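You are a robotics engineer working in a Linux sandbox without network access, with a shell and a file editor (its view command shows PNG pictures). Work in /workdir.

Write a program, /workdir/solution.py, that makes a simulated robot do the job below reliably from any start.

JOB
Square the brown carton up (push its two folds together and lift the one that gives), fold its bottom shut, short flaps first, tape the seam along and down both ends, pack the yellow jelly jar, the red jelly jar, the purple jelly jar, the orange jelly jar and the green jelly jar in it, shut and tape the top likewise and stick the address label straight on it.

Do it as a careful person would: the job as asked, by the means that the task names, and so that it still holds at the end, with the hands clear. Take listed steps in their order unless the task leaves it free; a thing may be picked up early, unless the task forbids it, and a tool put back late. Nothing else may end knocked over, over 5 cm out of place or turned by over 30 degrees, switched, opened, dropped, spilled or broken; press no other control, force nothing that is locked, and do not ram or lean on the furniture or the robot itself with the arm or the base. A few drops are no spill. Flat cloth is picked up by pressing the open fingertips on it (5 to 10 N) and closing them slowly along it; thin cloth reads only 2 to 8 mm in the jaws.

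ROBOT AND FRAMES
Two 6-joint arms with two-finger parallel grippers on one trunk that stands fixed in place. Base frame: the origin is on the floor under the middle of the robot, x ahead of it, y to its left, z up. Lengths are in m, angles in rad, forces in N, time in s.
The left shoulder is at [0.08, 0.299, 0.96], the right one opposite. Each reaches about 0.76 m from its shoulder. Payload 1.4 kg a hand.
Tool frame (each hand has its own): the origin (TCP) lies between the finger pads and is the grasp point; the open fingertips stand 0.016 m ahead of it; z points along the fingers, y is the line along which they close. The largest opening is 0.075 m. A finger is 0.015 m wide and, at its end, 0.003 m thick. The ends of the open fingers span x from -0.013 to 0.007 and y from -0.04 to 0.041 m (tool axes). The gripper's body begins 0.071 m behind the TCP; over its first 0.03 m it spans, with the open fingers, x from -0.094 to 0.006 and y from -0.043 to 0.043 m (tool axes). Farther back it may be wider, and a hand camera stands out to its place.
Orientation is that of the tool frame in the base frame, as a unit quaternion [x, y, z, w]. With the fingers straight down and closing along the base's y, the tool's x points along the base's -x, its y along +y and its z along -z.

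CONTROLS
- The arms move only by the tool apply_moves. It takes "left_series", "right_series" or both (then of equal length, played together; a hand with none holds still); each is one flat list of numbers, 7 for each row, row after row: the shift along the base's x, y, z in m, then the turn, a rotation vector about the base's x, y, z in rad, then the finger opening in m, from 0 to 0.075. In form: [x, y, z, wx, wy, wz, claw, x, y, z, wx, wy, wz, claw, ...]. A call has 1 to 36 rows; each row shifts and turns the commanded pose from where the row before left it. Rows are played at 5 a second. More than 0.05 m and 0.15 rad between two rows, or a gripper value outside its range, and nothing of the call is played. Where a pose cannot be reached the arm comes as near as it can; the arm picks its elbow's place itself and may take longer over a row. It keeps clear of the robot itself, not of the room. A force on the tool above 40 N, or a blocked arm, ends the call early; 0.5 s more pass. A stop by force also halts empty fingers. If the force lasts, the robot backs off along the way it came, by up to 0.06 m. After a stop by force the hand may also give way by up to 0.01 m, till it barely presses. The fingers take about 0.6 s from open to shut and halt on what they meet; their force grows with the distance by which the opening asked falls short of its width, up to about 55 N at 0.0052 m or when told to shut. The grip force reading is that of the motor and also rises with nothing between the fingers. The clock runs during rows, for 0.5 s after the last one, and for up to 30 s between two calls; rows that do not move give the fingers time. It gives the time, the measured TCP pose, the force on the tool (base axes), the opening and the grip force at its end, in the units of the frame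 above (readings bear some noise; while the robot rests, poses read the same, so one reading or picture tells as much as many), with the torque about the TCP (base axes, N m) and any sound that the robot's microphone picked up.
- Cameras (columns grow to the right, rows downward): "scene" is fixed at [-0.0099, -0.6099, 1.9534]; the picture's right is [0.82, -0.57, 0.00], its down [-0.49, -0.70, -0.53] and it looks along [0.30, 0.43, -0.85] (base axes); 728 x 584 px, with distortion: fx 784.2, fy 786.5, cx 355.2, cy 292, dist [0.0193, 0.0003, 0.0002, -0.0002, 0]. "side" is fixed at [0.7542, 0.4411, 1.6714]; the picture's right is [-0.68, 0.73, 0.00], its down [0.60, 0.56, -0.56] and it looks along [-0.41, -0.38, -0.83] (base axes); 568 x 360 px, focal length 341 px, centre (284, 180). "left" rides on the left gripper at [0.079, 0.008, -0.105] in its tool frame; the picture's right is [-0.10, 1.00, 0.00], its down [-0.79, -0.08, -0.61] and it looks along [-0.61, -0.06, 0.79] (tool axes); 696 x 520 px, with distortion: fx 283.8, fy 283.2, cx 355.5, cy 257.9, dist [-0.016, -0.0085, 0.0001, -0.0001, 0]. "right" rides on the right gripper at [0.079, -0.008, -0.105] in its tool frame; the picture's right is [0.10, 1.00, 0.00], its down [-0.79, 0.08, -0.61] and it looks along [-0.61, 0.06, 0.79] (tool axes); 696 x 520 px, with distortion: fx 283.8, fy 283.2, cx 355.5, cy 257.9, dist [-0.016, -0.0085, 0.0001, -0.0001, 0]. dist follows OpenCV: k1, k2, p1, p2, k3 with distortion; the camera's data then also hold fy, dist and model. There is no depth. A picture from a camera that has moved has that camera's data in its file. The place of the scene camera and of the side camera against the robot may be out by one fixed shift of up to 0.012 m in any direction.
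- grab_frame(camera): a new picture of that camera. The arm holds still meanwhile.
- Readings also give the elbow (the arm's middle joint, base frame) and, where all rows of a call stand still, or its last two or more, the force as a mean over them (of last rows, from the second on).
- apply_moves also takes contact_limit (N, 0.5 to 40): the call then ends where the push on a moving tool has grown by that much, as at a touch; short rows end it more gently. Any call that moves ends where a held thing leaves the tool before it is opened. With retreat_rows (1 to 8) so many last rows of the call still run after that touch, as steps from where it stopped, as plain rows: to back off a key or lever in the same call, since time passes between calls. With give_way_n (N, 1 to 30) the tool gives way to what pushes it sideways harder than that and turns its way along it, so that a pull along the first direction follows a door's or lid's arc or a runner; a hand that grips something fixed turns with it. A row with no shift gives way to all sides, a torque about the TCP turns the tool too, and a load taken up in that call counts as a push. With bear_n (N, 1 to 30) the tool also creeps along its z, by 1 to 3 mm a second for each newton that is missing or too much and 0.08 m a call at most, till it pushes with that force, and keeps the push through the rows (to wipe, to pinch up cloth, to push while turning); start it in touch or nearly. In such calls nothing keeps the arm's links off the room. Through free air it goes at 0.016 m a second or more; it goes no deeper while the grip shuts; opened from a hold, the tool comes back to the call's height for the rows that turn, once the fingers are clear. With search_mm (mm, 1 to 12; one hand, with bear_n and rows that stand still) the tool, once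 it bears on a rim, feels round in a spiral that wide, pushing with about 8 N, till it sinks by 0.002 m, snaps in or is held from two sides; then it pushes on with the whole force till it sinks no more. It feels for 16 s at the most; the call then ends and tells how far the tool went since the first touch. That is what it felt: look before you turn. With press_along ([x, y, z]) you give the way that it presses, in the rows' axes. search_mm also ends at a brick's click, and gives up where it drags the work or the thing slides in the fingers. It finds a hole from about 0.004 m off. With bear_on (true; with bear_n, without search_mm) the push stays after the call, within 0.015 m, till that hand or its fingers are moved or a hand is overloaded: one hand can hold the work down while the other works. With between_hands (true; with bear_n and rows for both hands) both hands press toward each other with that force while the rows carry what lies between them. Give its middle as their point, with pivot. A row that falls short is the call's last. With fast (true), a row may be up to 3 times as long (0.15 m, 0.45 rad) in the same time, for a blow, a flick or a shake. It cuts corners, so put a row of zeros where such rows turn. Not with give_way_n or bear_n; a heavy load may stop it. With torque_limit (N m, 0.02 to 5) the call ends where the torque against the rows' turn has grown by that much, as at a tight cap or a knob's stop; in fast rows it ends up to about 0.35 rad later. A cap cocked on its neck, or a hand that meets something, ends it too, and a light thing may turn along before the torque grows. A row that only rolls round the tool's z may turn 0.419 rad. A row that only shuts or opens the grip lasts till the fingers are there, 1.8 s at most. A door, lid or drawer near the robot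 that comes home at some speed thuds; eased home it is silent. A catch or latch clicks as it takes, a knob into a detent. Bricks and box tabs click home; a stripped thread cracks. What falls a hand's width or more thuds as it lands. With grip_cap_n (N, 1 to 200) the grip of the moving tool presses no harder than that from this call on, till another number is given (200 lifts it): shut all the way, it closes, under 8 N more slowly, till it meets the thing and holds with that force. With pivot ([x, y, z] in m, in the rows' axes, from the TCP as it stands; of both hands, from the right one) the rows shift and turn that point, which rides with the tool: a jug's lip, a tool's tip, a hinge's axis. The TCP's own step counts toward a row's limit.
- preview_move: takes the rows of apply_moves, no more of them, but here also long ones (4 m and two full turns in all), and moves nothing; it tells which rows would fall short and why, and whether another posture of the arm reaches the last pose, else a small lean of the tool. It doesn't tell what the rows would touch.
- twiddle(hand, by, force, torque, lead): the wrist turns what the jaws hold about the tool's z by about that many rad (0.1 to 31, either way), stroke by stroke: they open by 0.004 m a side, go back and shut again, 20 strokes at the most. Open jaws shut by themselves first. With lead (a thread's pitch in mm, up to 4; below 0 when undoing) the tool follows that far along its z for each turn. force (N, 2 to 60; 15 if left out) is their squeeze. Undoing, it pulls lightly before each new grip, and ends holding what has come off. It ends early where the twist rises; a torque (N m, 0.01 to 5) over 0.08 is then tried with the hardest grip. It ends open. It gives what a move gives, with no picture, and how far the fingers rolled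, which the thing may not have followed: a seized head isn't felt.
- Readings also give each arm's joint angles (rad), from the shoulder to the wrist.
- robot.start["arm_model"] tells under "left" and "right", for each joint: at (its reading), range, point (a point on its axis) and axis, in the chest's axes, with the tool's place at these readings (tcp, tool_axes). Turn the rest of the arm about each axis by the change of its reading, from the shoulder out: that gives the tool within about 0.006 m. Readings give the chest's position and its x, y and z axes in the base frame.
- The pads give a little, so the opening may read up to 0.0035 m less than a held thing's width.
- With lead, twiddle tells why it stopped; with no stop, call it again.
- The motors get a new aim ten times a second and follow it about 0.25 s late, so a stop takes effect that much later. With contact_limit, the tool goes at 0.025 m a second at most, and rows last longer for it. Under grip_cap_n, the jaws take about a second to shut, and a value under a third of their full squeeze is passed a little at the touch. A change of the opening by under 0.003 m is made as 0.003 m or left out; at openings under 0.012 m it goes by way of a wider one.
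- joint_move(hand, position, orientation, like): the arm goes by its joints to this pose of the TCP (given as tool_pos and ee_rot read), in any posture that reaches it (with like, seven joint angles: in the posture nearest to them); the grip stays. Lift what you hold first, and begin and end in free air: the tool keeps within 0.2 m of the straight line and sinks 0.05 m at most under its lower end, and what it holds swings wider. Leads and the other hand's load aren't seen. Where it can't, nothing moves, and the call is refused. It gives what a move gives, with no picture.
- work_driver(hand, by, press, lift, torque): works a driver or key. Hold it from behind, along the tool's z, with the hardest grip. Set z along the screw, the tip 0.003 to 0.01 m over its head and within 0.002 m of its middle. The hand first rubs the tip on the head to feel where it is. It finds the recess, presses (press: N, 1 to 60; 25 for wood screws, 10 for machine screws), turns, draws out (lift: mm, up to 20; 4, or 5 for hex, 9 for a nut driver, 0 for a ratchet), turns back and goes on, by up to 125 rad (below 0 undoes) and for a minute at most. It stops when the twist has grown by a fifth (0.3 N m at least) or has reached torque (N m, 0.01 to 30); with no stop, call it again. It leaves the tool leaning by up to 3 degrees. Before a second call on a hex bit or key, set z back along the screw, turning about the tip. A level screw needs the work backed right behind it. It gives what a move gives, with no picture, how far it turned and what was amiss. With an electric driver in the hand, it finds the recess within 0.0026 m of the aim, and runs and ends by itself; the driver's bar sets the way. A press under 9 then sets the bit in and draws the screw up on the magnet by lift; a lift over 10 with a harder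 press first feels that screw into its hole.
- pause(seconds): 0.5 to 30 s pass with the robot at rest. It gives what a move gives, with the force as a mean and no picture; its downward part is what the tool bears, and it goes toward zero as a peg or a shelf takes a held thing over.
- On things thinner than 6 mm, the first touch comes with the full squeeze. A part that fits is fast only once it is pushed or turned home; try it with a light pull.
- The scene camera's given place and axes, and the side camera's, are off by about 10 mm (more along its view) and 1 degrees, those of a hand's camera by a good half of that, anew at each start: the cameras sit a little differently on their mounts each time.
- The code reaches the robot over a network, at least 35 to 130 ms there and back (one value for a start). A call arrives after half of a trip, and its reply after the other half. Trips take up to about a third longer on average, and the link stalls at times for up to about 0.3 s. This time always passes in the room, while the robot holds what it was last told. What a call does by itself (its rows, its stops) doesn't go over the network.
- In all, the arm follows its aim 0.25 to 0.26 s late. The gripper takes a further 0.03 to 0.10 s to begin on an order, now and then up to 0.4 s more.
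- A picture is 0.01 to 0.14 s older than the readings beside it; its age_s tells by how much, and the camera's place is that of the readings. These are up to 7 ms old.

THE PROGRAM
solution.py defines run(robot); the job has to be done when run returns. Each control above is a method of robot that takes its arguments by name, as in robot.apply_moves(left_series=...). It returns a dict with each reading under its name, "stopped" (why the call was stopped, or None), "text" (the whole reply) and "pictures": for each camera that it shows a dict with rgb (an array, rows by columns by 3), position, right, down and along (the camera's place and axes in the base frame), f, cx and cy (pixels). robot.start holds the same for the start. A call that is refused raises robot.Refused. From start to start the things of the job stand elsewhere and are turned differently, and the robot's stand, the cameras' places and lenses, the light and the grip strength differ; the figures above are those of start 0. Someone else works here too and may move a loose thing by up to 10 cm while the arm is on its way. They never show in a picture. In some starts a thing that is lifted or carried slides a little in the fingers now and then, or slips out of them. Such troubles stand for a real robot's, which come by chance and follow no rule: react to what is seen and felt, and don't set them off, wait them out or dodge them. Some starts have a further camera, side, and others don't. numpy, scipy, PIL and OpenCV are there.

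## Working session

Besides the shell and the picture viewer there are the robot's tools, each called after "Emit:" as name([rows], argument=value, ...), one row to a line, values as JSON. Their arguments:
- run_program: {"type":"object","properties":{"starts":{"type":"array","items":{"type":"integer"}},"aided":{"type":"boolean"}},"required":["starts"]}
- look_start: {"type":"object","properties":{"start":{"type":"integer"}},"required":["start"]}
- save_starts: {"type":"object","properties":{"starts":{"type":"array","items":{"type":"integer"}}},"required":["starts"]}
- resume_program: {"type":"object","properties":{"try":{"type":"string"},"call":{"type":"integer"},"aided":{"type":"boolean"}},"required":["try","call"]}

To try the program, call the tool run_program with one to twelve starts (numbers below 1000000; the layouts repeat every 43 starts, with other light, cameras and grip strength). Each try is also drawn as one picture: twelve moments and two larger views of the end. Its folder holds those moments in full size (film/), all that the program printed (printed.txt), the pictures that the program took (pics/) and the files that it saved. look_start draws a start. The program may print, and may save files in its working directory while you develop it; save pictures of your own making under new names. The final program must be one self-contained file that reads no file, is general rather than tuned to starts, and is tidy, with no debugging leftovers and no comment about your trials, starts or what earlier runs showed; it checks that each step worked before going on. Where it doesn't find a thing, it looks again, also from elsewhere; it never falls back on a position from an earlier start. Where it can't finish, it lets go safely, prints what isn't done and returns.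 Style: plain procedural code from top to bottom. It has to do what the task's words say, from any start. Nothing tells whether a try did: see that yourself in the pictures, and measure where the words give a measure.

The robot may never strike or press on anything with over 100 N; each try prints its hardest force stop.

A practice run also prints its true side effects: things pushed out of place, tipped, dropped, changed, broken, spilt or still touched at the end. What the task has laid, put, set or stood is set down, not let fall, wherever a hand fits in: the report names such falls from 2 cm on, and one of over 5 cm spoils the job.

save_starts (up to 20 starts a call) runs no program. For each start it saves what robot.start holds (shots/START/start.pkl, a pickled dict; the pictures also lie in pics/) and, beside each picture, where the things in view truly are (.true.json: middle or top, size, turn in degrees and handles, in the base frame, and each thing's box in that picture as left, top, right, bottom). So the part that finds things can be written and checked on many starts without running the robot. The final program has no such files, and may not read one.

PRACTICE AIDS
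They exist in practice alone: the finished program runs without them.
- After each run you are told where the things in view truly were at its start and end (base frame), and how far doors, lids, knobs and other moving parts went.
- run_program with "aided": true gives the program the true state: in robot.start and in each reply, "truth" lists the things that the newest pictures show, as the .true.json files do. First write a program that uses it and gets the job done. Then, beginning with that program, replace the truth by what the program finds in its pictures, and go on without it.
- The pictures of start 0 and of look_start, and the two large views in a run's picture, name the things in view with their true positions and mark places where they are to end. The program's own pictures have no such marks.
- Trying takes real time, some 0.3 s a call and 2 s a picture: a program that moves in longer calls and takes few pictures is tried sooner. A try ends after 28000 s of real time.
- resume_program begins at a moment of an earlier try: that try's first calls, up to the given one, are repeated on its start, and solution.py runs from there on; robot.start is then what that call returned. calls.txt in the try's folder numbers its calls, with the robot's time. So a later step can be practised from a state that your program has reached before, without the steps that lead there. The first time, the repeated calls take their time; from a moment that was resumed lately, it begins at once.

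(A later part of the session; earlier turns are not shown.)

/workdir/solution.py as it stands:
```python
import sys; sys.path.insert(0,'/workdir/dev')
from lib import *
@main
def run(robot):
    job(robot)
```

```bash
cd /workdir && ls && wc -l src/*.py dev/*.py && cat dev/sol.sh && cat dev/lib.py
```

```text
build.py
cache
dev
last.sh
lay.py
logs.sh
pics
runs
shots
solution.py
src
start0
two.sh
v
z.sh
   247 src/a_base.py
   289 src/b_motion.py
   103 src/c_room.py
    37 src/d_carton.py
   174 src/e_see.py
   191 src/f_find.py
    59 src/g_plan.py
    81 src/h_look.py
   202 src/i_open.py
   230 src/j_close.py
    80 src/k_carry.py
   222 src/l_tape.py
    37 src/m_turn.py
   154 src/n_jars.py
    77 src/o_label.py
   145 src/p_job.py
    24 dev/allq.py
    65 dev/ba.py
    69 dev/ba3.py
    22 dev/cam.py
    21 dev/chk1.py
    30 dev/data.py
    40 dev/dry.py
     7 dev/ed.py
    24 dev/events.py
    33 dev/fit.py
    48 dev/gauge.py
    62 dev/geo.py
    22 dev/gunk.py
    44 dev/kin.py
    15 dev/kp.py
    29 dev/layouts.py
   146 dev/lib.py
    93 dev/lib0.py
    15 dev/mont.py
    27 dev/ortho.py
    23 dev/post.py
    11 dev/prof.py
    28 dev/quick.py
    19 dev/refind.py
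    13 dev/resid.py
    33 dev/retrack.py
    33 dev/search1.py
    27 dev/search2.py
    20 dev/search3.py
    33 dev/search4.py
    19 dev/search5.py
    27 dev/search6.py
    26 dev/search7.py
     7 dev/t.py
    16 dev/t1.py
    19 dev/t2.py
    11 dev/t3.py
    14 dev/t4.py
    28 dev/t5.py
    14 dev/t6.py
  3585 total
#!/bin/bash
# sol.sh 'body lines' : writes a dev solution.py
{ echo "import sys; sys.path.insert(0,'/workdir/dev')"; echo "from lib import *"; echo "@main"; echo "def run(robot):"; echo "$1" | sed 's/^/    /'; } > /workdir/solution.py
# dev harness: production parts + logging, resume, cached calibration
import inspect,glob,os,json,pickle,sys,hashlib,time
for _f in sorted(glob.glob('/workdir/src/*.py')): exec(compile(open(_f).read(),_f,'exec'))
from PIL import Image
np.set_printoptions(precision=3,suppress=True,linewidth=200)
L,R_=LEFT,RIGHT
class D: n=0; hist={}; tag=''; quiet=False
def log(*a):
    with open('log.txt','a') as f: print(*a,file=f)
def truth(name): return [t for t in S.reply.get('truth',[]) if t['name']==name]
def t2m(p): return S.t2m[0]@vec(*p)+S.t2m[1]
def tsum():
    o={''.join(w[0] for w in t['name'].split()[2:4]):t['now'] for t in S.reply.get('truth',[]) if 'now' in t}
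    return ' '.join(f'{k}{v:.0f}' for k,v in sorted(o.items()) if k not in('bw','lw') and (abs(v)>2 or k=='rw'))
def cerr(b):
    "model minus truth: middle (mm, carton axes), yaw, skew, true tilt"
    t=truth('brown carton')
    if not t or not hasattr(S,'t2m') or 'centre' not in t[0]: return None
    c=t2m(t[0]['centre']); k=min((6,9),key=lambda k:np.linalg.norm(b.boxes[k][0]-c))
    w={x['name'].split()[2]:x['now'] for x in S.reply['truth'] if x['name'].endswith(' wall')}
    sk=w.get('right',w.get('left',180-w.get('back',180-b.skew))); sk=sk if k==6 and (b.skew-90)*(sk-90)>-50 or b.skew<60 else 180-sk if b.under>45 else sk
    dy=(b.yaw-t[0]['yaw']-np.degrees(rotvec(S.t2m[0])[2])+90)%180-90; A=rot_z(-rad(dy))@b.axes
    mid=c+(1 if k==6 else -1)*A@vec(HALF_WIDTH*np.cos(rad(sk)),HALF_WIDTH*np.sin(rad(sk))+CARD/2,0)+A[:,2]*WALL/2
    return np.r_[(b.middle-mid)@b.axes*1000,dy,b.skew-sk,t[0]['tilt']]
def terr(b):
    e=cerr(b)
    return '' if e is None else f"err{e[:3].round().astype(int)} y{e[3]:.1f} s{e[4]:.0f} t{e[5]:.0f}".replace('[ ','[')
def herr(name,p,R):
    "model minus truth (mm, thing axes)"
    if not hasattr(S,'t2m'): return ''
    f=lambda x:str((x*1000).round().astype(int)).replace('[ ','[')
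    if name==GUN:
        t=truth('red tape gun')
        if not t or 'handles' not in t[0]: return ''
        a,b=(vec(-.1383,.0499,0)-(t2m(t[0]['centre'])-p)@R),(vec(-.232,.033,0)-(t2m(t[0]['handles'][0])-p)@R)
        return 'h'+f(b)+'r'+f(b+(a-b)*2.5)
    t=truth('address label' if name==LABEL else 'jelly jar'); c=p+R@vec(0,0,0.0325*(name!=LABEL))
    return f(min(((c-t2m(x['centre']))@R for x in t if 'centre' in x),key=np.linalg.norm,default=0*EZ))
def snap():
    D.hist[D.n]=pickle.dumps({k:v for k,v in vars(S).items() if k not in('robot','reply','views')})
    with open('hist.pkl','ab') as f: pickle.dump((D.n,D.hist[D.n]),f)
_call,_play,_look,_anchor=call,play,look,anchor
def call(name,**a):
    if name=='grab_frame' and S.swaying: call('pause',seconds=0.5)
    snap(); r=_call(name,**a); D.n+=1
    if name=='grab_frame':
        p=r['pictures'][a['camera']]; os.makedirs('my',exist_ok=True); Image.fromarray(p['rgb']).save(f"my/{D.n:03d}_{a['camera']}.png")
    return r
def show(hs,tag=''):
    r=S.reply; out=f"#{D.n} [{r['time_s']:.0f}] {tag} "
    for h in hs:
        p,R=where(h); c,Rc=S.aim[h][:2]
        out+=f"{h[0].upper()}{p} e{((p-c)*1000).round().astype(int)} r{np.degrees(np.linalg.norm(rotvec(R@Rc.T))):.0f} F{np.round(force(h)).astype(int)} o{opening(h)*1000:.0f} g{r[h+'_gripper_force']:.0f} "
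    if r['stopped']: out+=' STOP '+str(r['stopped'])[:80]
    for k in r:
        if 'reach' in k or 'leant' in k or 'sound' in k or 'hear' in k: out+=f' {k[:60] if 'leant' in k else k[:24]}:{str(r[k])[:90]}'
    log(' '.join(out.split()).replace('[ ','['))
def caller(): return [f.function for f in inspect.stack(0)[2:] if f.function not in('move','move_both','push_with','shift','steer','<listcomp>')][0][:12]
def play(rows):
    try: _play(rows)
    finally:
        pickle.dump((D.n,S.command,{k:v for k,v in S.reply.items() if k!='pictures'},caller()),open('replies.pkl','ab'))
        if not D.quiet or S.reply['stopped'] or any('reach' in k or 'leant' in k for k in S.reply): show(rows,caller())
def note(*a): log(f'{D.n}:',' '.join(' '.join(str(x.round(1) if isinstance(x,np.ndarray) and abs(x).max()>1 else x) for x in a).split()).replace('np.float64',''))
def look(hand,picture=None):
    v=_look(hand,picture)
    v['file']=os.path.abspath(f'my/{D.n:03d}_{hand}')
    if picture is None: pickle.dump({k:x for k,x in v.items() if k not in('rgb','smooth','free')},open(f"my/{D.n:03d}_{hand}.pkl",'wb'))
    return v
grab=look
def revive(V):
    S.held=getattr(S,'held',{h:balls() for h in HANDS})
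    for i,v in enumerate(V):
        v['smooth']=cv2.GaussianBlur(v['rgb'].astype(np.float32),(0,0),0.7); v.setdefault('claw',0.075)
        if 'other arm' in v: v['arms']=v['other arm']
        if 'arms' not in v:
            o=V[i^1] if len(V)==20 else None; v['arms']=arm_balls(o['hand'],o['joints']+S.errors[o['hand']][:6],0.075) if o else balls()
        v['free']=free_pixels(v)
    return V
def lean(V): return [{k:x for k,x in v.items() if k not in('smooth','free')} for v in V]
_follow=follow_carton
def follow_carton(views,box,*spread):
    t0=time.time(); b,sc=_follow(views,box,*spread)
    pickle.dump(([v['file'] for v in views],box,spread,b,S.reply.get('truth',[]),getattr(S,'t2m',None)),open(f'my/{D.n:03d}_track.pkl','wb'))
    note(f'see {sc:.2f} ({b.middle[0]:.3f},{b.middle[1]:.3f}) t{(b.table-S.table)*1000:.0f} y{b.yaw:.0f} s{b.skew:.0f}',b.flaps.round().astype(int),'|',terr(b),tsum())
    return b,sc
_calibrate=calibrate
def calibrate():
    f=S.cache
    if os.path.exists(f) and type(S.robot).__name__=='Fake':
        e,S.doubt,S.points,V=pickle.load(open(f,'rb')); S.errors.update(e); S.aim={h:(*where(h),WIDE,NO_PUSH) for h in HANDS}; return revive(V)
    V=_calibrate(); pickle.dump((S.errors,S.doubt,S.points,lean(V)),open('survey.pkl','wb')); return V
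def init(robot,src=None,n=None):
    begin(robot); D.n=0; D.hist={}; D.quiet=True
    if src:
        src=glob.glob(f'/workdir/runs/{src}*')[0]; f=open(src+'/hist.pkl','rb')
        try:
            while 1: k,v=pickle.load(f); D.hist[k]=v
        except EOFError: pass
        with open('hist.pkl','wb') as g:
            for k in D.hist:
                if k<n: pickle.dump((k,D.hist[k]),g)
        vars(S).update(pickle.loads(D.hist[n])); S.trim={h:v.copy() for h,v in S.trim.items()}; D.n=n; S.grip=getattr(S,'grip',{h:None for h in HANDS}); return
    fresh(robot); survey()
def fresh(robot):
    key=hashlib.md5(repr([robot.start['left_tool_pos'],robot.start['right_tool_pos'],robot.start['pictures']['left']['f']]).encode()).hexdigest()[:8]
    S.cache=f'/workdir/cache/{key}.pkl'; log(os.getcwd(),key)
_survey=survey
def survey():
    T0=S.robot.start.get('truth',[]); n0=note; sc=[]; globals()['note']=lambda *a:sc.append(a[1])
    try: _survey()
    finally: globals()['note']=n0; note('survey',*sc,np.degrees(S.errors[LEFT][:6]).round().astype(int),np.degrees(S.errors[RIGHT][:6]).round().astype(int))
    P=np.array([t['centre'] for t in T0 if t['name'] in('jelly jar','address label') and 'centre' in t])
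    if len(P)>2:
        M=np.array([t.p+EZ*0.032*(n!=LABEL) for n,t in S.things.items() if n!=GUN]); Q=M[cdist(P,M).argmin(1)]
        a,b=P-P.mean(0),Q-Q.mean(0); A=rot_z(np.arctan2(np.cross(a,b)[:,2].sum(),(a*b)[:,:2].sum())); S.t2m=(A,Q.mean(0)-A@P.mean(0)); note('t2m resid',(np.linalg.norm(P@A.T+S.t2m[1]-Q,axis=1)*1000).round())
STEPS[0]=(STEPS[0][0],survey)
def print(*a,**k):
    import builtins,traceback
    if not k and sys._getframe(1).f_code.co_filename.startswith('/workdir/src'):
        e=sys.exc_info(); log(f'{D.n}: TROUBLE' if e[1] else f'{D.n}:',*a,' < '.join(f'{f.name}:{f.lineno}' for f in traceback.extract_tb(e[2])[::-1]) if e[1] else '')
    builtins.print(*a,**k)
def job(robot,first=0,last=99):
    if first==0: begin(robot); D.n=0; D.hist={}; D.quiet=True; fresh(robot)
    for k,(title,*step) in list(enumerate(STEPS))[first:last]: note('STEP',k,title,round(S.reply['time_s']),round(time.time()-T00)); persist(*step)
    note('ALL DONE')
T00=time.time()
def tip(p,R,off=(0,0,0.016)): return np.array(p)-R@np.array(off)
T=0.7345
def main(f):
    def run(robot):
        try: f(robot)
        except BaseException:
            import traceback; e=sys.exc_info(); log('FAIL',repr(e[1])[:300],' < '.join(f'{f.name}:{f.lineno}' for f in traceback.extract_tb(e[2])[::-1]))
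        finally: snap(); log('end',D.n,round(S.reply['time_s']))
    return run
def why(hand,ws,boxes=(),others=balls()):
    "per waypoint: reserve(joint) and least gaps in mm (ball index)"
    o=[]
    for w in ws:
        q,st=motor_angles(hand,*w[:2]); m=np.minimum(q-JOINT_LOW,JOINT_HIGH-q); g=pose_balls(hand,w); s=f'r{reserve(hand,*w[:2]):.2f}j{m.argmin() if m.min()<8*st else "S"}'
        for n,a in (('T',([slab(S.table)],balls())),('R',(ROBOT_BOXES,balls())),('B',(boxes,balls())),('O',([],others))):
            d=gaps(g,*a)
            if d.min()<0.02: k=(d/np.minimum(0.4*g[:,3],0.01)).argmin(); s+=f' {n}{d[k]*1000:.0f}#{k}'
        o.append(s)
    return ' | '.join(o)
```

```bash
cd /workdir && cat dev/dry.py dev/allq.py dev/quick.py
```

```text
"dry run of solution.py on a kinematic stand-in: catches reach problems and typos"
import sys,os,pickle,glob,shutil,re
os.makedirs('/tmp/dry/my',exist_ok=True); os.chdir('/tmp/dry'); [os.remove(f) for f in glob.glob('*.*')]
sys.path.insert(0,'/workdir/dev'); import lib; from lib import *
class Fake:
    class Refused(Exception): pass
    def __init__(s,n):
        s.start=pickle.load(open(f'/workdir/shots/{n}/start.pkl','rb')); s.r=dict(s.start); s.t=0; s.pics=s.start['pictures']; s.r.pop('pictures'); s.r['truth']=[]; s.r['stopped']=None; s.r['heard']='rip snap'
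    def sync(s):
        for h in HANDS:
            p,R=S.command[h]; q=inverse(h,p,R)[0]
            if S.aim[h][3].any() or S.load[h][0]: q=q-torques(h,q,S.aim[h][3])/STIFFNESS
            k=SIDE[h]; p,R=forward(h,q)
            s.r[h+'_joint angles']=[-k*q[0],q[1],0,q[2],q[3],k*q[4]+np.pi/2,-k*q[5]]; s.r[h+'_tool_pos']=p.tolist(); s.r[h+'_ee_rot']=Rotation.from_matrix(R).as_quat().tolist(); s.r[h+'_opening']=S.aim[h][2]; S.joints[h]=q
        S.reply=s.r
    def apply_moves(s,**k): s.r['time_s']+=0.5+max(len(v) for n,v in k.items() if 'series' in n)/35; return s.r
    def joint_move(s,**k): return s.r
    def pause(s,**k): return s.r
    def grab_frame(s,camera): return {**s.r,'pictures':{camera:s.pics[camera]}}
F=Fake(os.environ.get("START",17)); _p=lib._play; W={}
def _play(rows,**k):
    fn=[f.function for f in inspect.stack(0)[2:] if f.function not in('move','move_both','push_with','shift','settle','play')][0]
    for h,v in rows.items():
        for i in list(range(0,len(v),3))+[len(v)-1]:
            o=rows[OTHER[h]][i] if OTHER[h] in rows else S.aim[OTHER[h]]; g=pose_balls(h,v[i])
            m=W.setdefault((fn,h[0]),[9]*4)
            for j,x in enumerate((reserve(h,*v[i][:2]),gaps(g,ROBOT_BOXES).min(),gaps(g,[],pose_balls(OTHER[h],o)).min(),gaps(g,thing_boxes()+(carton_boxes() if os.environ.get('CB') else [])).min())): m[j]=min(m[j],x)
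    r=_p(rows,**k); F.sync(); return r
lib._play=_play; _i=lib.init
def init(*a,**k): _i(*a,**k); F.sync()
lib.init=init
lib._call=lambda name,**a: getattr(F,name)(**a)
lib.call=lib._call; lib.S.swaying=False; lib.snap=lambda:None
lib.follow_carton=lambda v,b,*a:(b,0.7+b.skew*1e-3); _pin=lib.pin_lip; lib.pin_lip=lambda *a:_pin(*a) or True
lib.see_carton=lambda *a,**k:0; lib.see_thing=lambda *a,**k:True; lib.tape_missing=lambda *a:False; lib.S.views=[]; lib.whiteness=lambda v,p,R:float(p[2]>0.83); lib.holds=lambda h,a,b:S.aim[h][2]<0.01 and (b>0.01 or sys._getframe(2).f_code.co_name not in ("busy","fold_shut","fold_short_flaps") or S.box.under<45 and (h==RIGHT or S.box.flaps[2]<5))
def report(): return ' '.join(f"{f}.{h}[{'r%.2f '%m[0]*int(m[0]<0.15)}{'R%.0f '%(m[1]*1e3)*int(m[1]<0)}{'O%.0f '%(m[2]*1e3)*int(m[2]<0)}{'B%.0f'%(m[3]*1e3)*int(m[3]<0.003)}]" for (f,h),m in W.items() if m[0]<0.15 or min(m[1:3])<0 or m[3]<0.003)
if __name__=='__main__':
    g={}; exec(open(sys.argv[1] if len(sys.argv)>1 else '/workdir/solution.py').read(),g); g['run'](F)
    t=open('log.txt').read() if os.path.exists('log.txt') else ''
    print(t if os.environ.get('V') else '\n'.join([l for l in t.split('\n') if '!' in l or 'FAIL' in l or l[:3]=='end'][-6:])); print(report())
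"allq.py [layouts] : the whole job on the teleporting stand-in, for each layout"
from quick import *
from layouts import layout
lib.whiteness=lambda *a:0; lib.truth=lambda *a:[]
NAMES=pickle.load(open('/workdir/cache/jarnames.pk','rb'))
def setup(s):
    reset(); b,gun,l,J=layout(s); S.box=b
    S.things[GUN]=thing(GUN,*gun); S.things[LABEL]=thing(LABEL,vec(*l['centre'][:2],S.table+0.075),rot_z(rad(l['yaw']+90)))
    for n,xy in NAMES[s].items(): S.things[n]=thing(n,vec(*xy[:2],S.table),np.eye(3))
    S.ignore=()
said=[]
lib.note=lambda *a:said.append(' '.join(str(np.round(x,2)) if not isinstance(x,str) else x for x in a)) if a[0] in('park','room') or a[0]=='place' and a[1]<0.42 or a[0]=='slide' and (any(a[1]) or a[2]<0.5) else 0
if __name__=='__main__':
    body=os.environ.get('BODY') or f"""
clear_the_way(); open_up(); stand_up(); square_up(); {SHUT}; tape_seam(); rest(RIGHT); tip_over(); stand_up(); let_go_of_flap(RIGHT); expect(flaps=[0]*4,skew=90); rest(RIGHT)
for n in JARS: pack_jar(n)
pinch_flap(RIGHT, 0.025, HALF_WIDTH + CARD / 2, FLAP - 0.017, pointing(180, 40)); {SHUT}; tape_seam(); turn_for_label(); take_label(); lay_label()"""
    for s in [int(a) for a in sys.argv[1:]] or range(43):
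        said.clear(); t=time.time()
        try: setup(s); run(body); e=''
        except Exception as x:
            import traceback; e='FAIL '+repr(x)+traceback.extract_tb(x.__traceback__)[-1].name
        out=[x for x in report().replace('] ',']|').split('|') if x and not re.fullmatch(r'(take_gun|take_jar|put_gun_back|take_label|pack_jar|park_jar)\..\[(T-?\d+ ?)?(B-?\d+)?\]',x)] if (re:=__import__('re')) else 0
        print(s,'; '.join(said),e,' '.join(out),f'{time.time()-t:.0f}s',flush=True)
"teleporting stand-in: checks only the waypoints. quick(body) -> {function.hand: [reserve, robot gap, table gap, things gap]}"
import sys,os; os.makedirs('/tmp/dry/my',exist_ok=True); os.chdir('/tmp/dry')
sys.path.insert(0,'/workdir/dev'); import lib; from lib import *
class F: start=pickle.load(open('/workdir/shots/17/start.pkl','rb'))
W={}
def record(h,w,r):
    f=sys._getframe(2)
    while f.f_code.co_name in('move','move_both','push_with','shift','<listcomp>','together','ease','close','roll','fold','unfold','set_down','let_go_of_flap','pinch_flap','travel'): f=f.f_back
    g=pose_balls(h,w); m=W.setdefault(f.f_code.co_name[:14]+'.'+h[0],[9]*5)
    for j,x in enumerate((r if r<-1e-6 else reserve(h,*w[:2]),gaps(g,ROBOT_BOXES).min(),gaps(g,[slab(S.table)]).min(),gaps(g,thing_boxes(*S.ignore)).min(),gaps(g,[],other_arm(h)).min())): m[j]=min(m[j],x)
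def move_both(paths,speed=0,**k):
    for h,p in paths.items():
        for w in p:
            if w is not S.aim[h]: w0=w; w=lib.reachable(h,w); record(h,w,-np.linalg.norm(rotvec(w[1]@w0[1].T)))
            S.aim[h]=w
def travel(h,w,**k): move_both({h:[lib.reachable(h,w) if S.grip[h] and S.grip[h].name in JARS else w]})
no=lambda *a,**k:None
for k,v in dict(move_both=move_both,travel=travel,where=lambda h:S.aim[h][:2],settle=no,see_carton=lambda *a:0,note=no,holds=lambda *a:True,see_thing=lambda *a:True,look=no,
                follow_carton=lambda v,b,*a:(b,0.7+b.skew*1e-3),tsum=no,herr=no,terr=no).items(): setattr(lib,k,v)
_pin=lib.pin_lip; lib.pin_lip=lambda *a:_pin(*a) or True
_where=where
def reset(table=0.734):
    lib.where=_where; begin(F); lib.where=lambda h:S.aim[h][:2]; S.table=table; S.reply=dict(S.reply,heard='rip snap'); S.ignore=(); W.clear()
    S.aim={h:(*rest_pose(h),WIDE,NO_PUSH) for h in HANDS}
def report(r=-0.04,R=-0.01,T=-0.002,B=0.0,O=-0.005):
    return ' '.join(f"{f}[{'r%.2f '%m[0]*int(m[0]<r)}{'R%.0f '%(m[1]*1e3)*int(m[1]<R)}{'T%.0f '%(m[2]*1e3)*int(m[2]<T)}{'B%.0f '%(m[3]*1e3)*int(m[3]<B)}{'O%.0f'%(m[4]*1e3)*int(m[4]<O and f[:5]!='hand_')}]".replace(' ]',']') for f,m in W.items() if m[0]<r or m[1]<R or m[2]<T or m[3]<B or m[4]<O and f[:5]!='hand_')
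def run(code): exec(code,vars(lib))
SHUT="bend_left_flap(); change_holding_hand(); fold_right_flap(); straddle_short_flaps(); fold_long_flaps()"
```

```bash
cd /workdir && cat src/p_job.py src/j_close.py src/d_carton.py
```

```text
# ---------------------------------------------------------------- after a trouble

def back_off(hand):
    """Takes the hand off the work; it lets go of all but a thing that it carries."""
    if S.grip[hand] and not (holds_gun(hand) or holds_jar(hand) or S.grip[hand].name == LABEL):
        S.things[S.grip[hand].name] = S.taken_from[S.grip[hand].name]
        unhold(hand)
    ease(hand)
    if not S.grip[hand] and holds(hand, -1, 1):
        move(hand, *[pose(hand, claw=opening(hand) + 0.015)] * 3)
    p, R = where(hand)
    inside = S.box and S.box.stance == STANDING and (abs(tip_in(S.box, hand)[:2]) < (HALF_LENGTH, HALF_WIDTH)).all()
    if inside or S.grip[hand]:
        shift(hand, max(0.08, S.box.middle[2] + 0.13 - p[2]) * EZ, speed=0.08)
    else:
        shift(hand, 0.06 * unit(EZ - 2 * R[:, 2]), speed=0.08)


def put_back(hand):
    if S.grip[hand].name == GUN:
        put_gun_back()
    elif S.grip[hand].name in JARS:
        stand_jar(hand, S.taken_from[S.grip[hand].name].p)


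def withdraw():
    """Empties the hands and takes them out of the way, as far as that can be done."""
    for hand in HANDS:
        with suppress(Trouble):
            back_off(hand)
    for hand in sorted(HANDS, key=lambda h: bool(S.grip[h])):
        with suppress(Trouble):
            if S.grip[hand]:
                put_back(hand)
            rest(hand)


def persist(step, *arguments):
    """Does a step; after a trouble it takes the hands away, looks at the carton again and tries anew."""
    for attempt in range(5):
        try:
            if attempt and S.box:
                see_carton(0.015, 6, 8 * (S.box.skew > 10), 22 * (S.box.stance == STANDING))
            return step(*arguments)
        except (Trouble, ValueError) as trouble:
            print(f"{step.__name__.replace('_', ' ')}: {trouble}")
            withdraw()
    raise Trouble("a step failed again and again")


# ---------------------------------------------------------------- the job

def square_carton():
    if S.box.skew < 25:
        clear_the_way()
        open_up()
    if S.box.stance == LYING:
        stand_up()


def fold_short_flaps():
    hold_far_flap(False)
    if S.box.skew < 80:
        square_up()
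    else:
        travel(LEFT, on_flap(LEFT_FLAP, S.box.flaps[LEFT_FLAP], 0.06, HALF_WIDTH - NEAR_CORNER, ACROSS_FLAT, off=0.03))
        see_carton(0.005, 2)
    bend_left_flap()
    change_holding_hand()
    fold_right_flap()
    straddle_short_flaps()


def fold_shut():
    """Goes on from wherever the flaps stand."""
    draw_into_place()
    if S.box.flaps[FAR_FLAP] < 20:
        fold_short_flaps()
        bend_long_flaps()
    elif S.box.flaps[NEAR_FLAP] < 40:
        hold_near_flap()
    shut_far_flap()
    if holds_flap(LEFT):
        let_go_of_flap(LEFT)
        fold_near_flap()
    if busy(LEFT):
        unfold(LEFT, NEAR_FLAP, *NEAR_TOUCH)
    shut_near_flap()


def shut_and_tape():
    if RIGHT in S.untaped:
        put_gun_back()
        fold_shut()
        tape_right_half()
        S.untaped.remove(RIGHT)
        lift_off(LEFT)
        rest(LEFT)
    if LEFT in S.untaped:
        tape_left_half()
        S.untaped.remove(LEFT)
        lift_off(RIGHT)
        rest(RIGHT)
    put_gun_back()
    views = look_at_top()
    S.untaped = {hand for hand in HANDS if min(S.box.flaps[2:]) < 78 or tape_missing(views, hand)}
    if S.untaped:
        raise Trouble("the tape does not cover the seam")


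def turn_over():
    if S.box.under < 45:
        tip_over()
    if S.box.stance == LYING:
        stand_up()
        let_go_of_flap(RIGHT)
    S.untaped = set(HANDS)
    expect(flaps=[0] * 4, skew=90)
    rest(RIGHT)


def stick_label():
    if not S.grip[LEFT]:
        turn_for_label()
        take_label()
    lay_label()


STEPS = [("finding the things", survey), ("squaring the carton up", square_carton), ("shutting and taping the bottom", shut_and_tape),
         ("turning the carton over", turn_over), *[(f"packing the {name} jar", pack_jar, name) for name in JARS],
         ("shutting and taping the top", shut_and_tape), ("sticking the label on", stick_label)]


def run(robot):
    begin(robot)
    for done, (title, *step) in enumerate(STEPS):
        note("STEP", done, title)
        try:
            persist(*step)
        except Trouble:
            print("Not done: " + ", ".join(title for title, *_ in STEPS[done:]))
            return
    print("The carton is packed, taped and labelled.")


# ---------------------------------------------------------------- folding the flaps shut

LEFT_FLAP, RIGHT_FLAP, NEAR_FLAP, FAR_FLAP = range(4)
CREASE_MOMENT, FLAP_REST = (0.31, 0.31, 0.46, 0.46), 50
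ACROSS_FLAT, ACROSS_WIDE = pointing(90, 33, 90), pointing(90, 25)
NEAR_TOUCH = 0.06, 0.0, pointing(75, 35, 90)
NEAR_CORNER, STRADDLE, ROOF_FORCE, WEDGED = 0.036, -0.028, 16, 87.5


def at(u, w, z, R, claw=0.0, push=(0, 0, 0)):
    return on(S.box, (u, w, z), R, claw, push)


def on_flap(flap, angle, r, along, R, claw=0.0, press=0.0, off=0.0):
    """Fingertips on the outside of a flap that stands at this angle, r from its crease; of open jaws, the outer one."""
    out, a, R = (-EX, EX, -EY, EY)[flap], rad(angle), R(angle) if callable(R) else R
    crease = out * HALF_LENGTH - CARD * EZ + along * EY if flap < NEAR_FLAP else out * HALF_WIDTH + along * EX
    face, lies = out * np.cos(a) + EZ * np.sin(a), EZ * np.cos(a) - out * np.sin(a)
    inward = -R[:, 1] * np.sign(R[:, 1] @ out) * claw / 2
    return at(*crease + r * lies + (0.005 + off) * face + inward, R, claw, -press * face)


def endwise(angle):
    """The right hand's axes on its flap: flatter than the flap's normal, so that the soft wrist gives way toward the flap's edge."""
    return pointing(188, np.interp(angle, (15, 100), (82, 55)))


def set_flap(flap, angle):
    expect(flaps=np.where(np.arange(4) == flap, angle, S.box.flaps))


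def braced(hand, path):
    """The hand's path, and one on which the other hand stays and takes up its level push."""
    p, R, claw, push = S.aim[OTHER[hand]]
    if not busy(OTHER[hand]):
        return {hand: path}
    against = [np.r_[w[3][:2], 0, np.cross(w[0] - p, w[3][:3]) * EZ * holds_flap(OTHER[hand])] for w in path]
    return {hand: path, OTHER[hand]: [(p, R, claw, push * (0, 0, 1, 1, 1, 0) - a) for a in against]}


def fold(hand, flap, *touch, end=90, hold=0, halfway=None):
    """The fingertips follow a flap round its crease; they may then press it down to hold the carton."""
    start = S.box.flaps[flap]
    moment, ramp = (CREASE_MOMENT[flap], 15) if start < 10 else (0.85 * CREASE_MOMENT[flap], 35)
    move(hand, on_flap(flap, start, *touch, off=0.012), on_flap(flap, start, *touch, off=-0.002), speed=0.06)
    way = [on_flap(flap, a, *touch, press=moment / touch[0] * np.clip((a - start) / ramp, 0, 1)) for a in np.linspace(start, end, 9)[1:]]
    for k in (0, 2, 4, 6):
        if halfway and k == 4:
            halfway()
        move_both(braced(hand, way[k:k + 2]), speed=0.04)
        if np.linalg.norm(where(hand)[0] - S.aim[hand][0]) > 0.035:
            raise Trouble("a flap did not fold")
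    if hold:
        push_with(hand, -hold * EZ)
        settle(hand, within=0.004, most=4)
    note("fold", flap, tip_in(S.box, hand) * 1000, tsum())
    set_flap(flap, end)


def unfold(hand, flap, *touch):
    """Lets the flap spring up, and stops clear of it."""
    S.trim[hand] = np.zeros(6)
    move(hand, on_flap(flap, FLAP_REST, *touch, off=0.015), speed=0.06)
    set_flap(flap, FLAP_REST)


def square_up():
    """While the right hand holds the far wall, the left one pushes the left flap round till the corners are square."""
    def pusher(skew, off, press):
        a = rad(skew)
        out = vec(-np.sin(a), np.cos(a), 0)
        return on(squared, vec(-HALF_LENGTH - NEAR_CORNER * np.cos(a), HALF_WIDTH - NEAR_CORNER * np.sin(a), 0.058) + off * out, ACROSS_FLAT, 0.0, -press * out)

    skew = S.box.skew
    squared = frame(S.box.middle + S.box.axes @ (HALF_WIDTH * vec(np.cos(rad(skew)), np.sin(rad(skew)) - 1, 0)), S.box.axes)
    travel(LEFT, pusher(skew, 0.04, 0))
    move(LEFT, pusher(skew, 0.006, 0), pusher((skew + 85) / 2, 0.006, 2), pusher(85, 0.006, 2), speed=0.05)
    expect(x=squared.middle[0], y=squared.middle[1], skew=90)


def pinch_flap(hand, flap, u, r, R, outward=0):
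    """Takes a long flap between the jaws, r from its crease, and holds it as it stands or some degrees farther out."""
    def grip(angle, claw):
        side, skew = (1 if flap == FAR_FLAP else -1), rad(S.box.skew)
        crease, bent = vec(u + side * HALF_WIDTH * np.cos(skew), side * (HALF_WIDTH * np.sin(skew) + CARD / 2), 0), rot_x(side * rad(angle))
        return at(*crease + bent @ (r * EZ + R @ TIP), bent @ R, claw)

    for _ in range(3):
        angle = S.box.flaps[flap] - outward
        travel(hand, backed(grip(angle, 0.04), 0.05))
        move(hand, grip(angle, 0.04), speed=0.08)
        settle(hand, within=0.003)
        close(hand)
        if holds_flap(hand):
            return
        let_go_of_flap(hand)
        see_carton(0.01, 4, 3, 6)
    raise Trouble("a flap was missed")


def let_go_of_flap(hand):
    ease(hand)
    move(hand, *[pose(hand, claw=0.02)] * 3)
    shift(hand, -0.07 * S.aim[hand][1][:, 2], speed=0.08)


def hold_far_flap(to_bend):
    if not holds_flap(RIGHT):
        grip = (0.088, 0.052, pointing(180, 70 if S.box.under < 45 else 57)) if to_bend else (0.025, FLAP - 0.017, pointing(180, 40))
        pinch_flap(RIGHT, FAR_FLAP, *grip)


def draw_into_place():
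    """If the standing carton is off the working place, the right hand draws it there by the far flap."""
    bent = S.box.flaps[FAR_FLAP] > 20
    for _ in range(2):
        goal, yaw = working_place()
        if np.linalg.norm((goal - S.box.middle)[:2]) < 0.014 and abs(yaw - S.box.yaw) < 4.5:
            break
        note("draw")
        hold_far_flap(bent)
        (p, R), Q = where(RIGHT), rot_z(rad(yaw - S.box.yaw))
        move(RIGHT, pose(RIGHT, goal + Q @ (p - S.box.middle * (1, 1, 0)), Q @ R), speed=0.04)
        settle(RIGHT, within=0.003, most=4)
        expect(x=goal[0], y=goal[1], yaw=yaw)
        if bent:
            let_go_of_flap(RIGHT)
        see_carton(0.008, 3, 2, 4)


def bend_left_flap():
    """The right hand holds the far flap meanwhile."""
    fold(LEFT, LEFT_FLAP, 0.06, HALF_WIDTH - NEAR_CORNER, ACROSS_FLAT, end=100)
    unfold(LEFT, LEFT_FLAP, 0.055, 0.02, ACROSS_FLAT)
    shift(LEFT, 0.05 * EZ)
    see_carton(0.008, 3, 2, (8, 3, 3, 3))


def hold_near_flap():
    pinch_flap(LEFT, NEAR_FLAP, -0.05, 0.066, pointing(90, 4, -90), 5)


def change_holding_hand():
    hold_near_flap()
    let_go_of_flap(RIGHT)
    see_carton(0.005, 2, 2, (5, 3, 3, 3))


def fold_right_flap():
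    """The left hand holds the near flap meanwhile. The flap wedges the corners square; the right hand ends keeping it level."""
    touch = 0.062, NEAR_CORNER - HALF_WIDTH, endwise
    travel(RIGHT, on_flap(RIGHT_FLAP, S.box.flaps[RIGHT_FLAP], *touch, off=0.025))
    fold(RIGHT, RIGHT_FLAP, *touch, end=100)
    middle = S.box.middle + S.box.axes[:, 0] * HALF_WIDTH * (np.cos(rad(WEDGED)) - np.cos(rad(S.box.skew)))
    expect(x=middle[0], y=middle[1], skew=WEDGED)
    touch = 0.04, 0.005, pointing(188, 68)
    unfold(RIGHT, RIGHT_FLAP, *touch)
    fold(RIGHT, RIGHT_FLAP, *touch, end=88)
    push_with(RIGHT, -5.5 * EZ)
    settle(RIGHT, within=0.002, most=3, in_depth=True)
    note("kept", tip_in(S.box, RIGHT) * 1000, force(RIGHT), terr(S.box), tsum())


def straddle_short_flaps():
    """The left hand folds its flap and slides on till it has one short flap under each finger."""
    let_go_of_flap(LEFT)
    touch = 0.058, STRADDLE, rot_y(-rad(10)) @ ACROSS_WIDE, WIDE
    travel(LEFT, on_flap(LEFT_FLAP, FLAP_REST, *touch, off=0.025))
    see_carton(0.005, 2, 1, (6, 4, 2, 2))
    fold(LEFT, LEFT_FLAP, *touch, end=92)
    move_both(braced(LEFT, [at(-0.002, STRADDLE, 0.005, touch[2], WIDE, (1, 0, -3.2))]), speed=0.02)
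    settle(LEFT, within=0.002, most=2)
    note("slid", tip_in(S.box, LEFT) * 1000, tip_in(S.box, RIGHT) * 1000, terr(S.box), tsum())
    move_both(braced(LEFT, [at(0, STRADDLE, -0.005, ACROSS_WIDE, WIDE, (0, 0, -4.5))]), speed=0.02)
    settle(LEFT, within=0.002, most=2)
    ease(RIGHT)
    move(RIGHT, at(0.11, 0, 0.02, pointing(188, 68)), at(0.15, 0.02, 0.06, pointing(180, 68), 0.04), speed=0.07)
    expect(flaps=[98, 98, *S.box.flaps[2:]])
    see_carton(0.005, 2, 0, (3, 20, 2, 2))
    if S.box.flaps[RIGHT_FLAP] < 70:
        raise Trouble("a short flap sprang up")


def turn_far_flap(angle):
    """The right hand, which grips the far flap, bends it about its crease."""
    (p, R), crease, u = where(RIGHT), S.box.middle + HALF_WIDTH * S.box.axes[:, 1], S.box.axes[:, 0]
    push, by = S.aim[RIGHT][3] * (1, 1, 0, 0, 0, 1) + np.r_[-2 * EZ, 0.35 * u], angle - S.box.flaps[FAR_FLAP]
    for a in np.linspace(0, rad(by), 2 + int(abs(by) / 22))[1:]:
        move(RIGHT, (crease + turn(u * a) @ (p - crease), turn(u * a) @ R, 0.0, push), speed=0.04)
        if not holds_flap(RIGHT) or np.linalg.norm(miss(RIGHT)[:3]) > 0.018:
            raise Trouble("the far flap is jammed")
    set_flap(FAR_FLAP, angle)


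def fold_near_flap(halfway=None):
    travel(LEFT, on_flap(NEAR_FLAP, S.box.flaps[NEAR_FLAP], *NEAR_TOUCH, off=0.025))
    fold(LEFT, NEAR_FLAP, *NEAR_TOUCH, hold=15, halfway=halfway)


def bend_long_flaps():
    """The far flap keeps the short ones down till the near one is over them, and then makes way for it."""
    hold_far_flap(True)
    turn_far_flap(56)
    ease(LEFT)
    move(LEFT, *[at(0, STRADDLE - w, z, ACROSS_WIDE, WIDE) for w, z in ((0, 0.01), (0.02, 0.05), (0.04, 0.1))], speed=0.06)
    fold_near_flap(lambda: turn_far_flap(42))
    let_go_of_flap(RIGHT)
    expect(flaps=[90, 90, 90, 27])
    see_carton(0.005, 2, 0, (0, 0, 3, 6))


def shut_far_flap():
    touch = 0.058, 0.07, pointing(205, 50)
    travel(RIGHT, on_flap(FAR_FLAP, S.box.flaps[FAR_FLAP], *touch, off=0.025))
    fold(RIGHT, FAR_FLAP, *touch, hold=14)


def shut_near_flap():
    """The left hand ends holding both long flaps down near the left end, and the right one lets go."""
    touch = 0.056, -0.065, pointing(90, 8, -90), 0.036
    travel(LEFT, on_flap(NEAR_FLAP, S.box.flaps[NEAR_FLAP], *touch, off=0.025))
    see_carton(0.005, 2, 0, (0, 0, 6, 3))
    fold(LEFT, NEAR_FLAP, *touch, hold=ROOF_FORCE)
    ease(RIGHT)
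    shift(RIGHT, S.box.axes @ (0.04, 0.02, 0.06), speed=0.06)
    see_carton(0.005, 2, 0, (0, 0, 3, 3))
    if min(S.box.flaps[2:]) < 75:
        raise Trouble("the long flaps are not down")


# ---------------------------------------------------------------- the carton's shape
# Its frame: u along the seam, w across it, z out of the opening that is worked on, origin in that opening's middle.
# Flaps, in this order: at -u, +u (the short ones), -w, +w (the long ones); they stand at 0 and lie shut at 90 degrees.

HALF_LENGTH, HALF_WIDTH, WALL, FLAP, CARD = 0.11, 0.075, 0.101, 0.076, 0.0035
CLUTTER, BACK = 0.075, 0.7
LYING, STANDING = 90, 0


def carton(x, y, table, yaw, skew, flaps, stance, under):
    """The carton at rest on the table, with its walls and flaps as boxes."""
    across = vec(np.cos(rad(skew)), np.sin(rad(skew)), 0)
    aslant = vec(across[1], -across[0], 0)
    parts = []
    for k, (to, along, half, out) in enumerate([(-HALF_LENGTH * EX, across, HALF_WIDTH, -aslant), (HALF_LENGTH * EX, across, HALF_WIDTH, aslant),
                                                (-HALF_WIDTH * across, EX, HALF_LENGTH, -EY), (HALF_WIDTH * across, EX, HALF_LENGTH, EY)]):
        sunk = CARD * (k < 2)
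        parts.append((to + out * CARD / 2 - EZ * WALL / 2, (along, EZ, out), (half, WALL / 2 - sunk)))
        for up, a, hinge in ((EZ, rad(flaps[k]), 0), (-EZ, rad(under), WALL)):
            lies, face = up * np.cos(a) - out * np.sin(a), out * np.cos(a) + up * np.sin(a)
            parts.append((to - EZ * hinge - up * sunk + face * CARD / 2 + lies * FLAP / 2, (along, lies, face), (half - 0.003, FLAP / 2)))
    axes = rot_z(rad(yaw)) @ rot_x(rad(stance))
    height = CARD + (HALF_WIDTH * across[1] if stance == LYING else WALL + (FLAP - CARD) * (under < 45))
    middle = vec(x, y, table + height)
    boxes = [(middle + axes @ m, axes @ np.array(A).T, vec(*half, CARD / 2)) for m, A, half in parts]
    return SimpleNamespace(middle=middle, axes=axes, table=table, yaw=yaw, skew=skew, flaps=np.array(flaps, float),
                           stance=stance, under=under, boxes=boxes)


def body(box):
    return box.middle - box.axes[:, 2] * WALL / 2


def carton_boxes():
    return S.box.boxes if S.box else []
```

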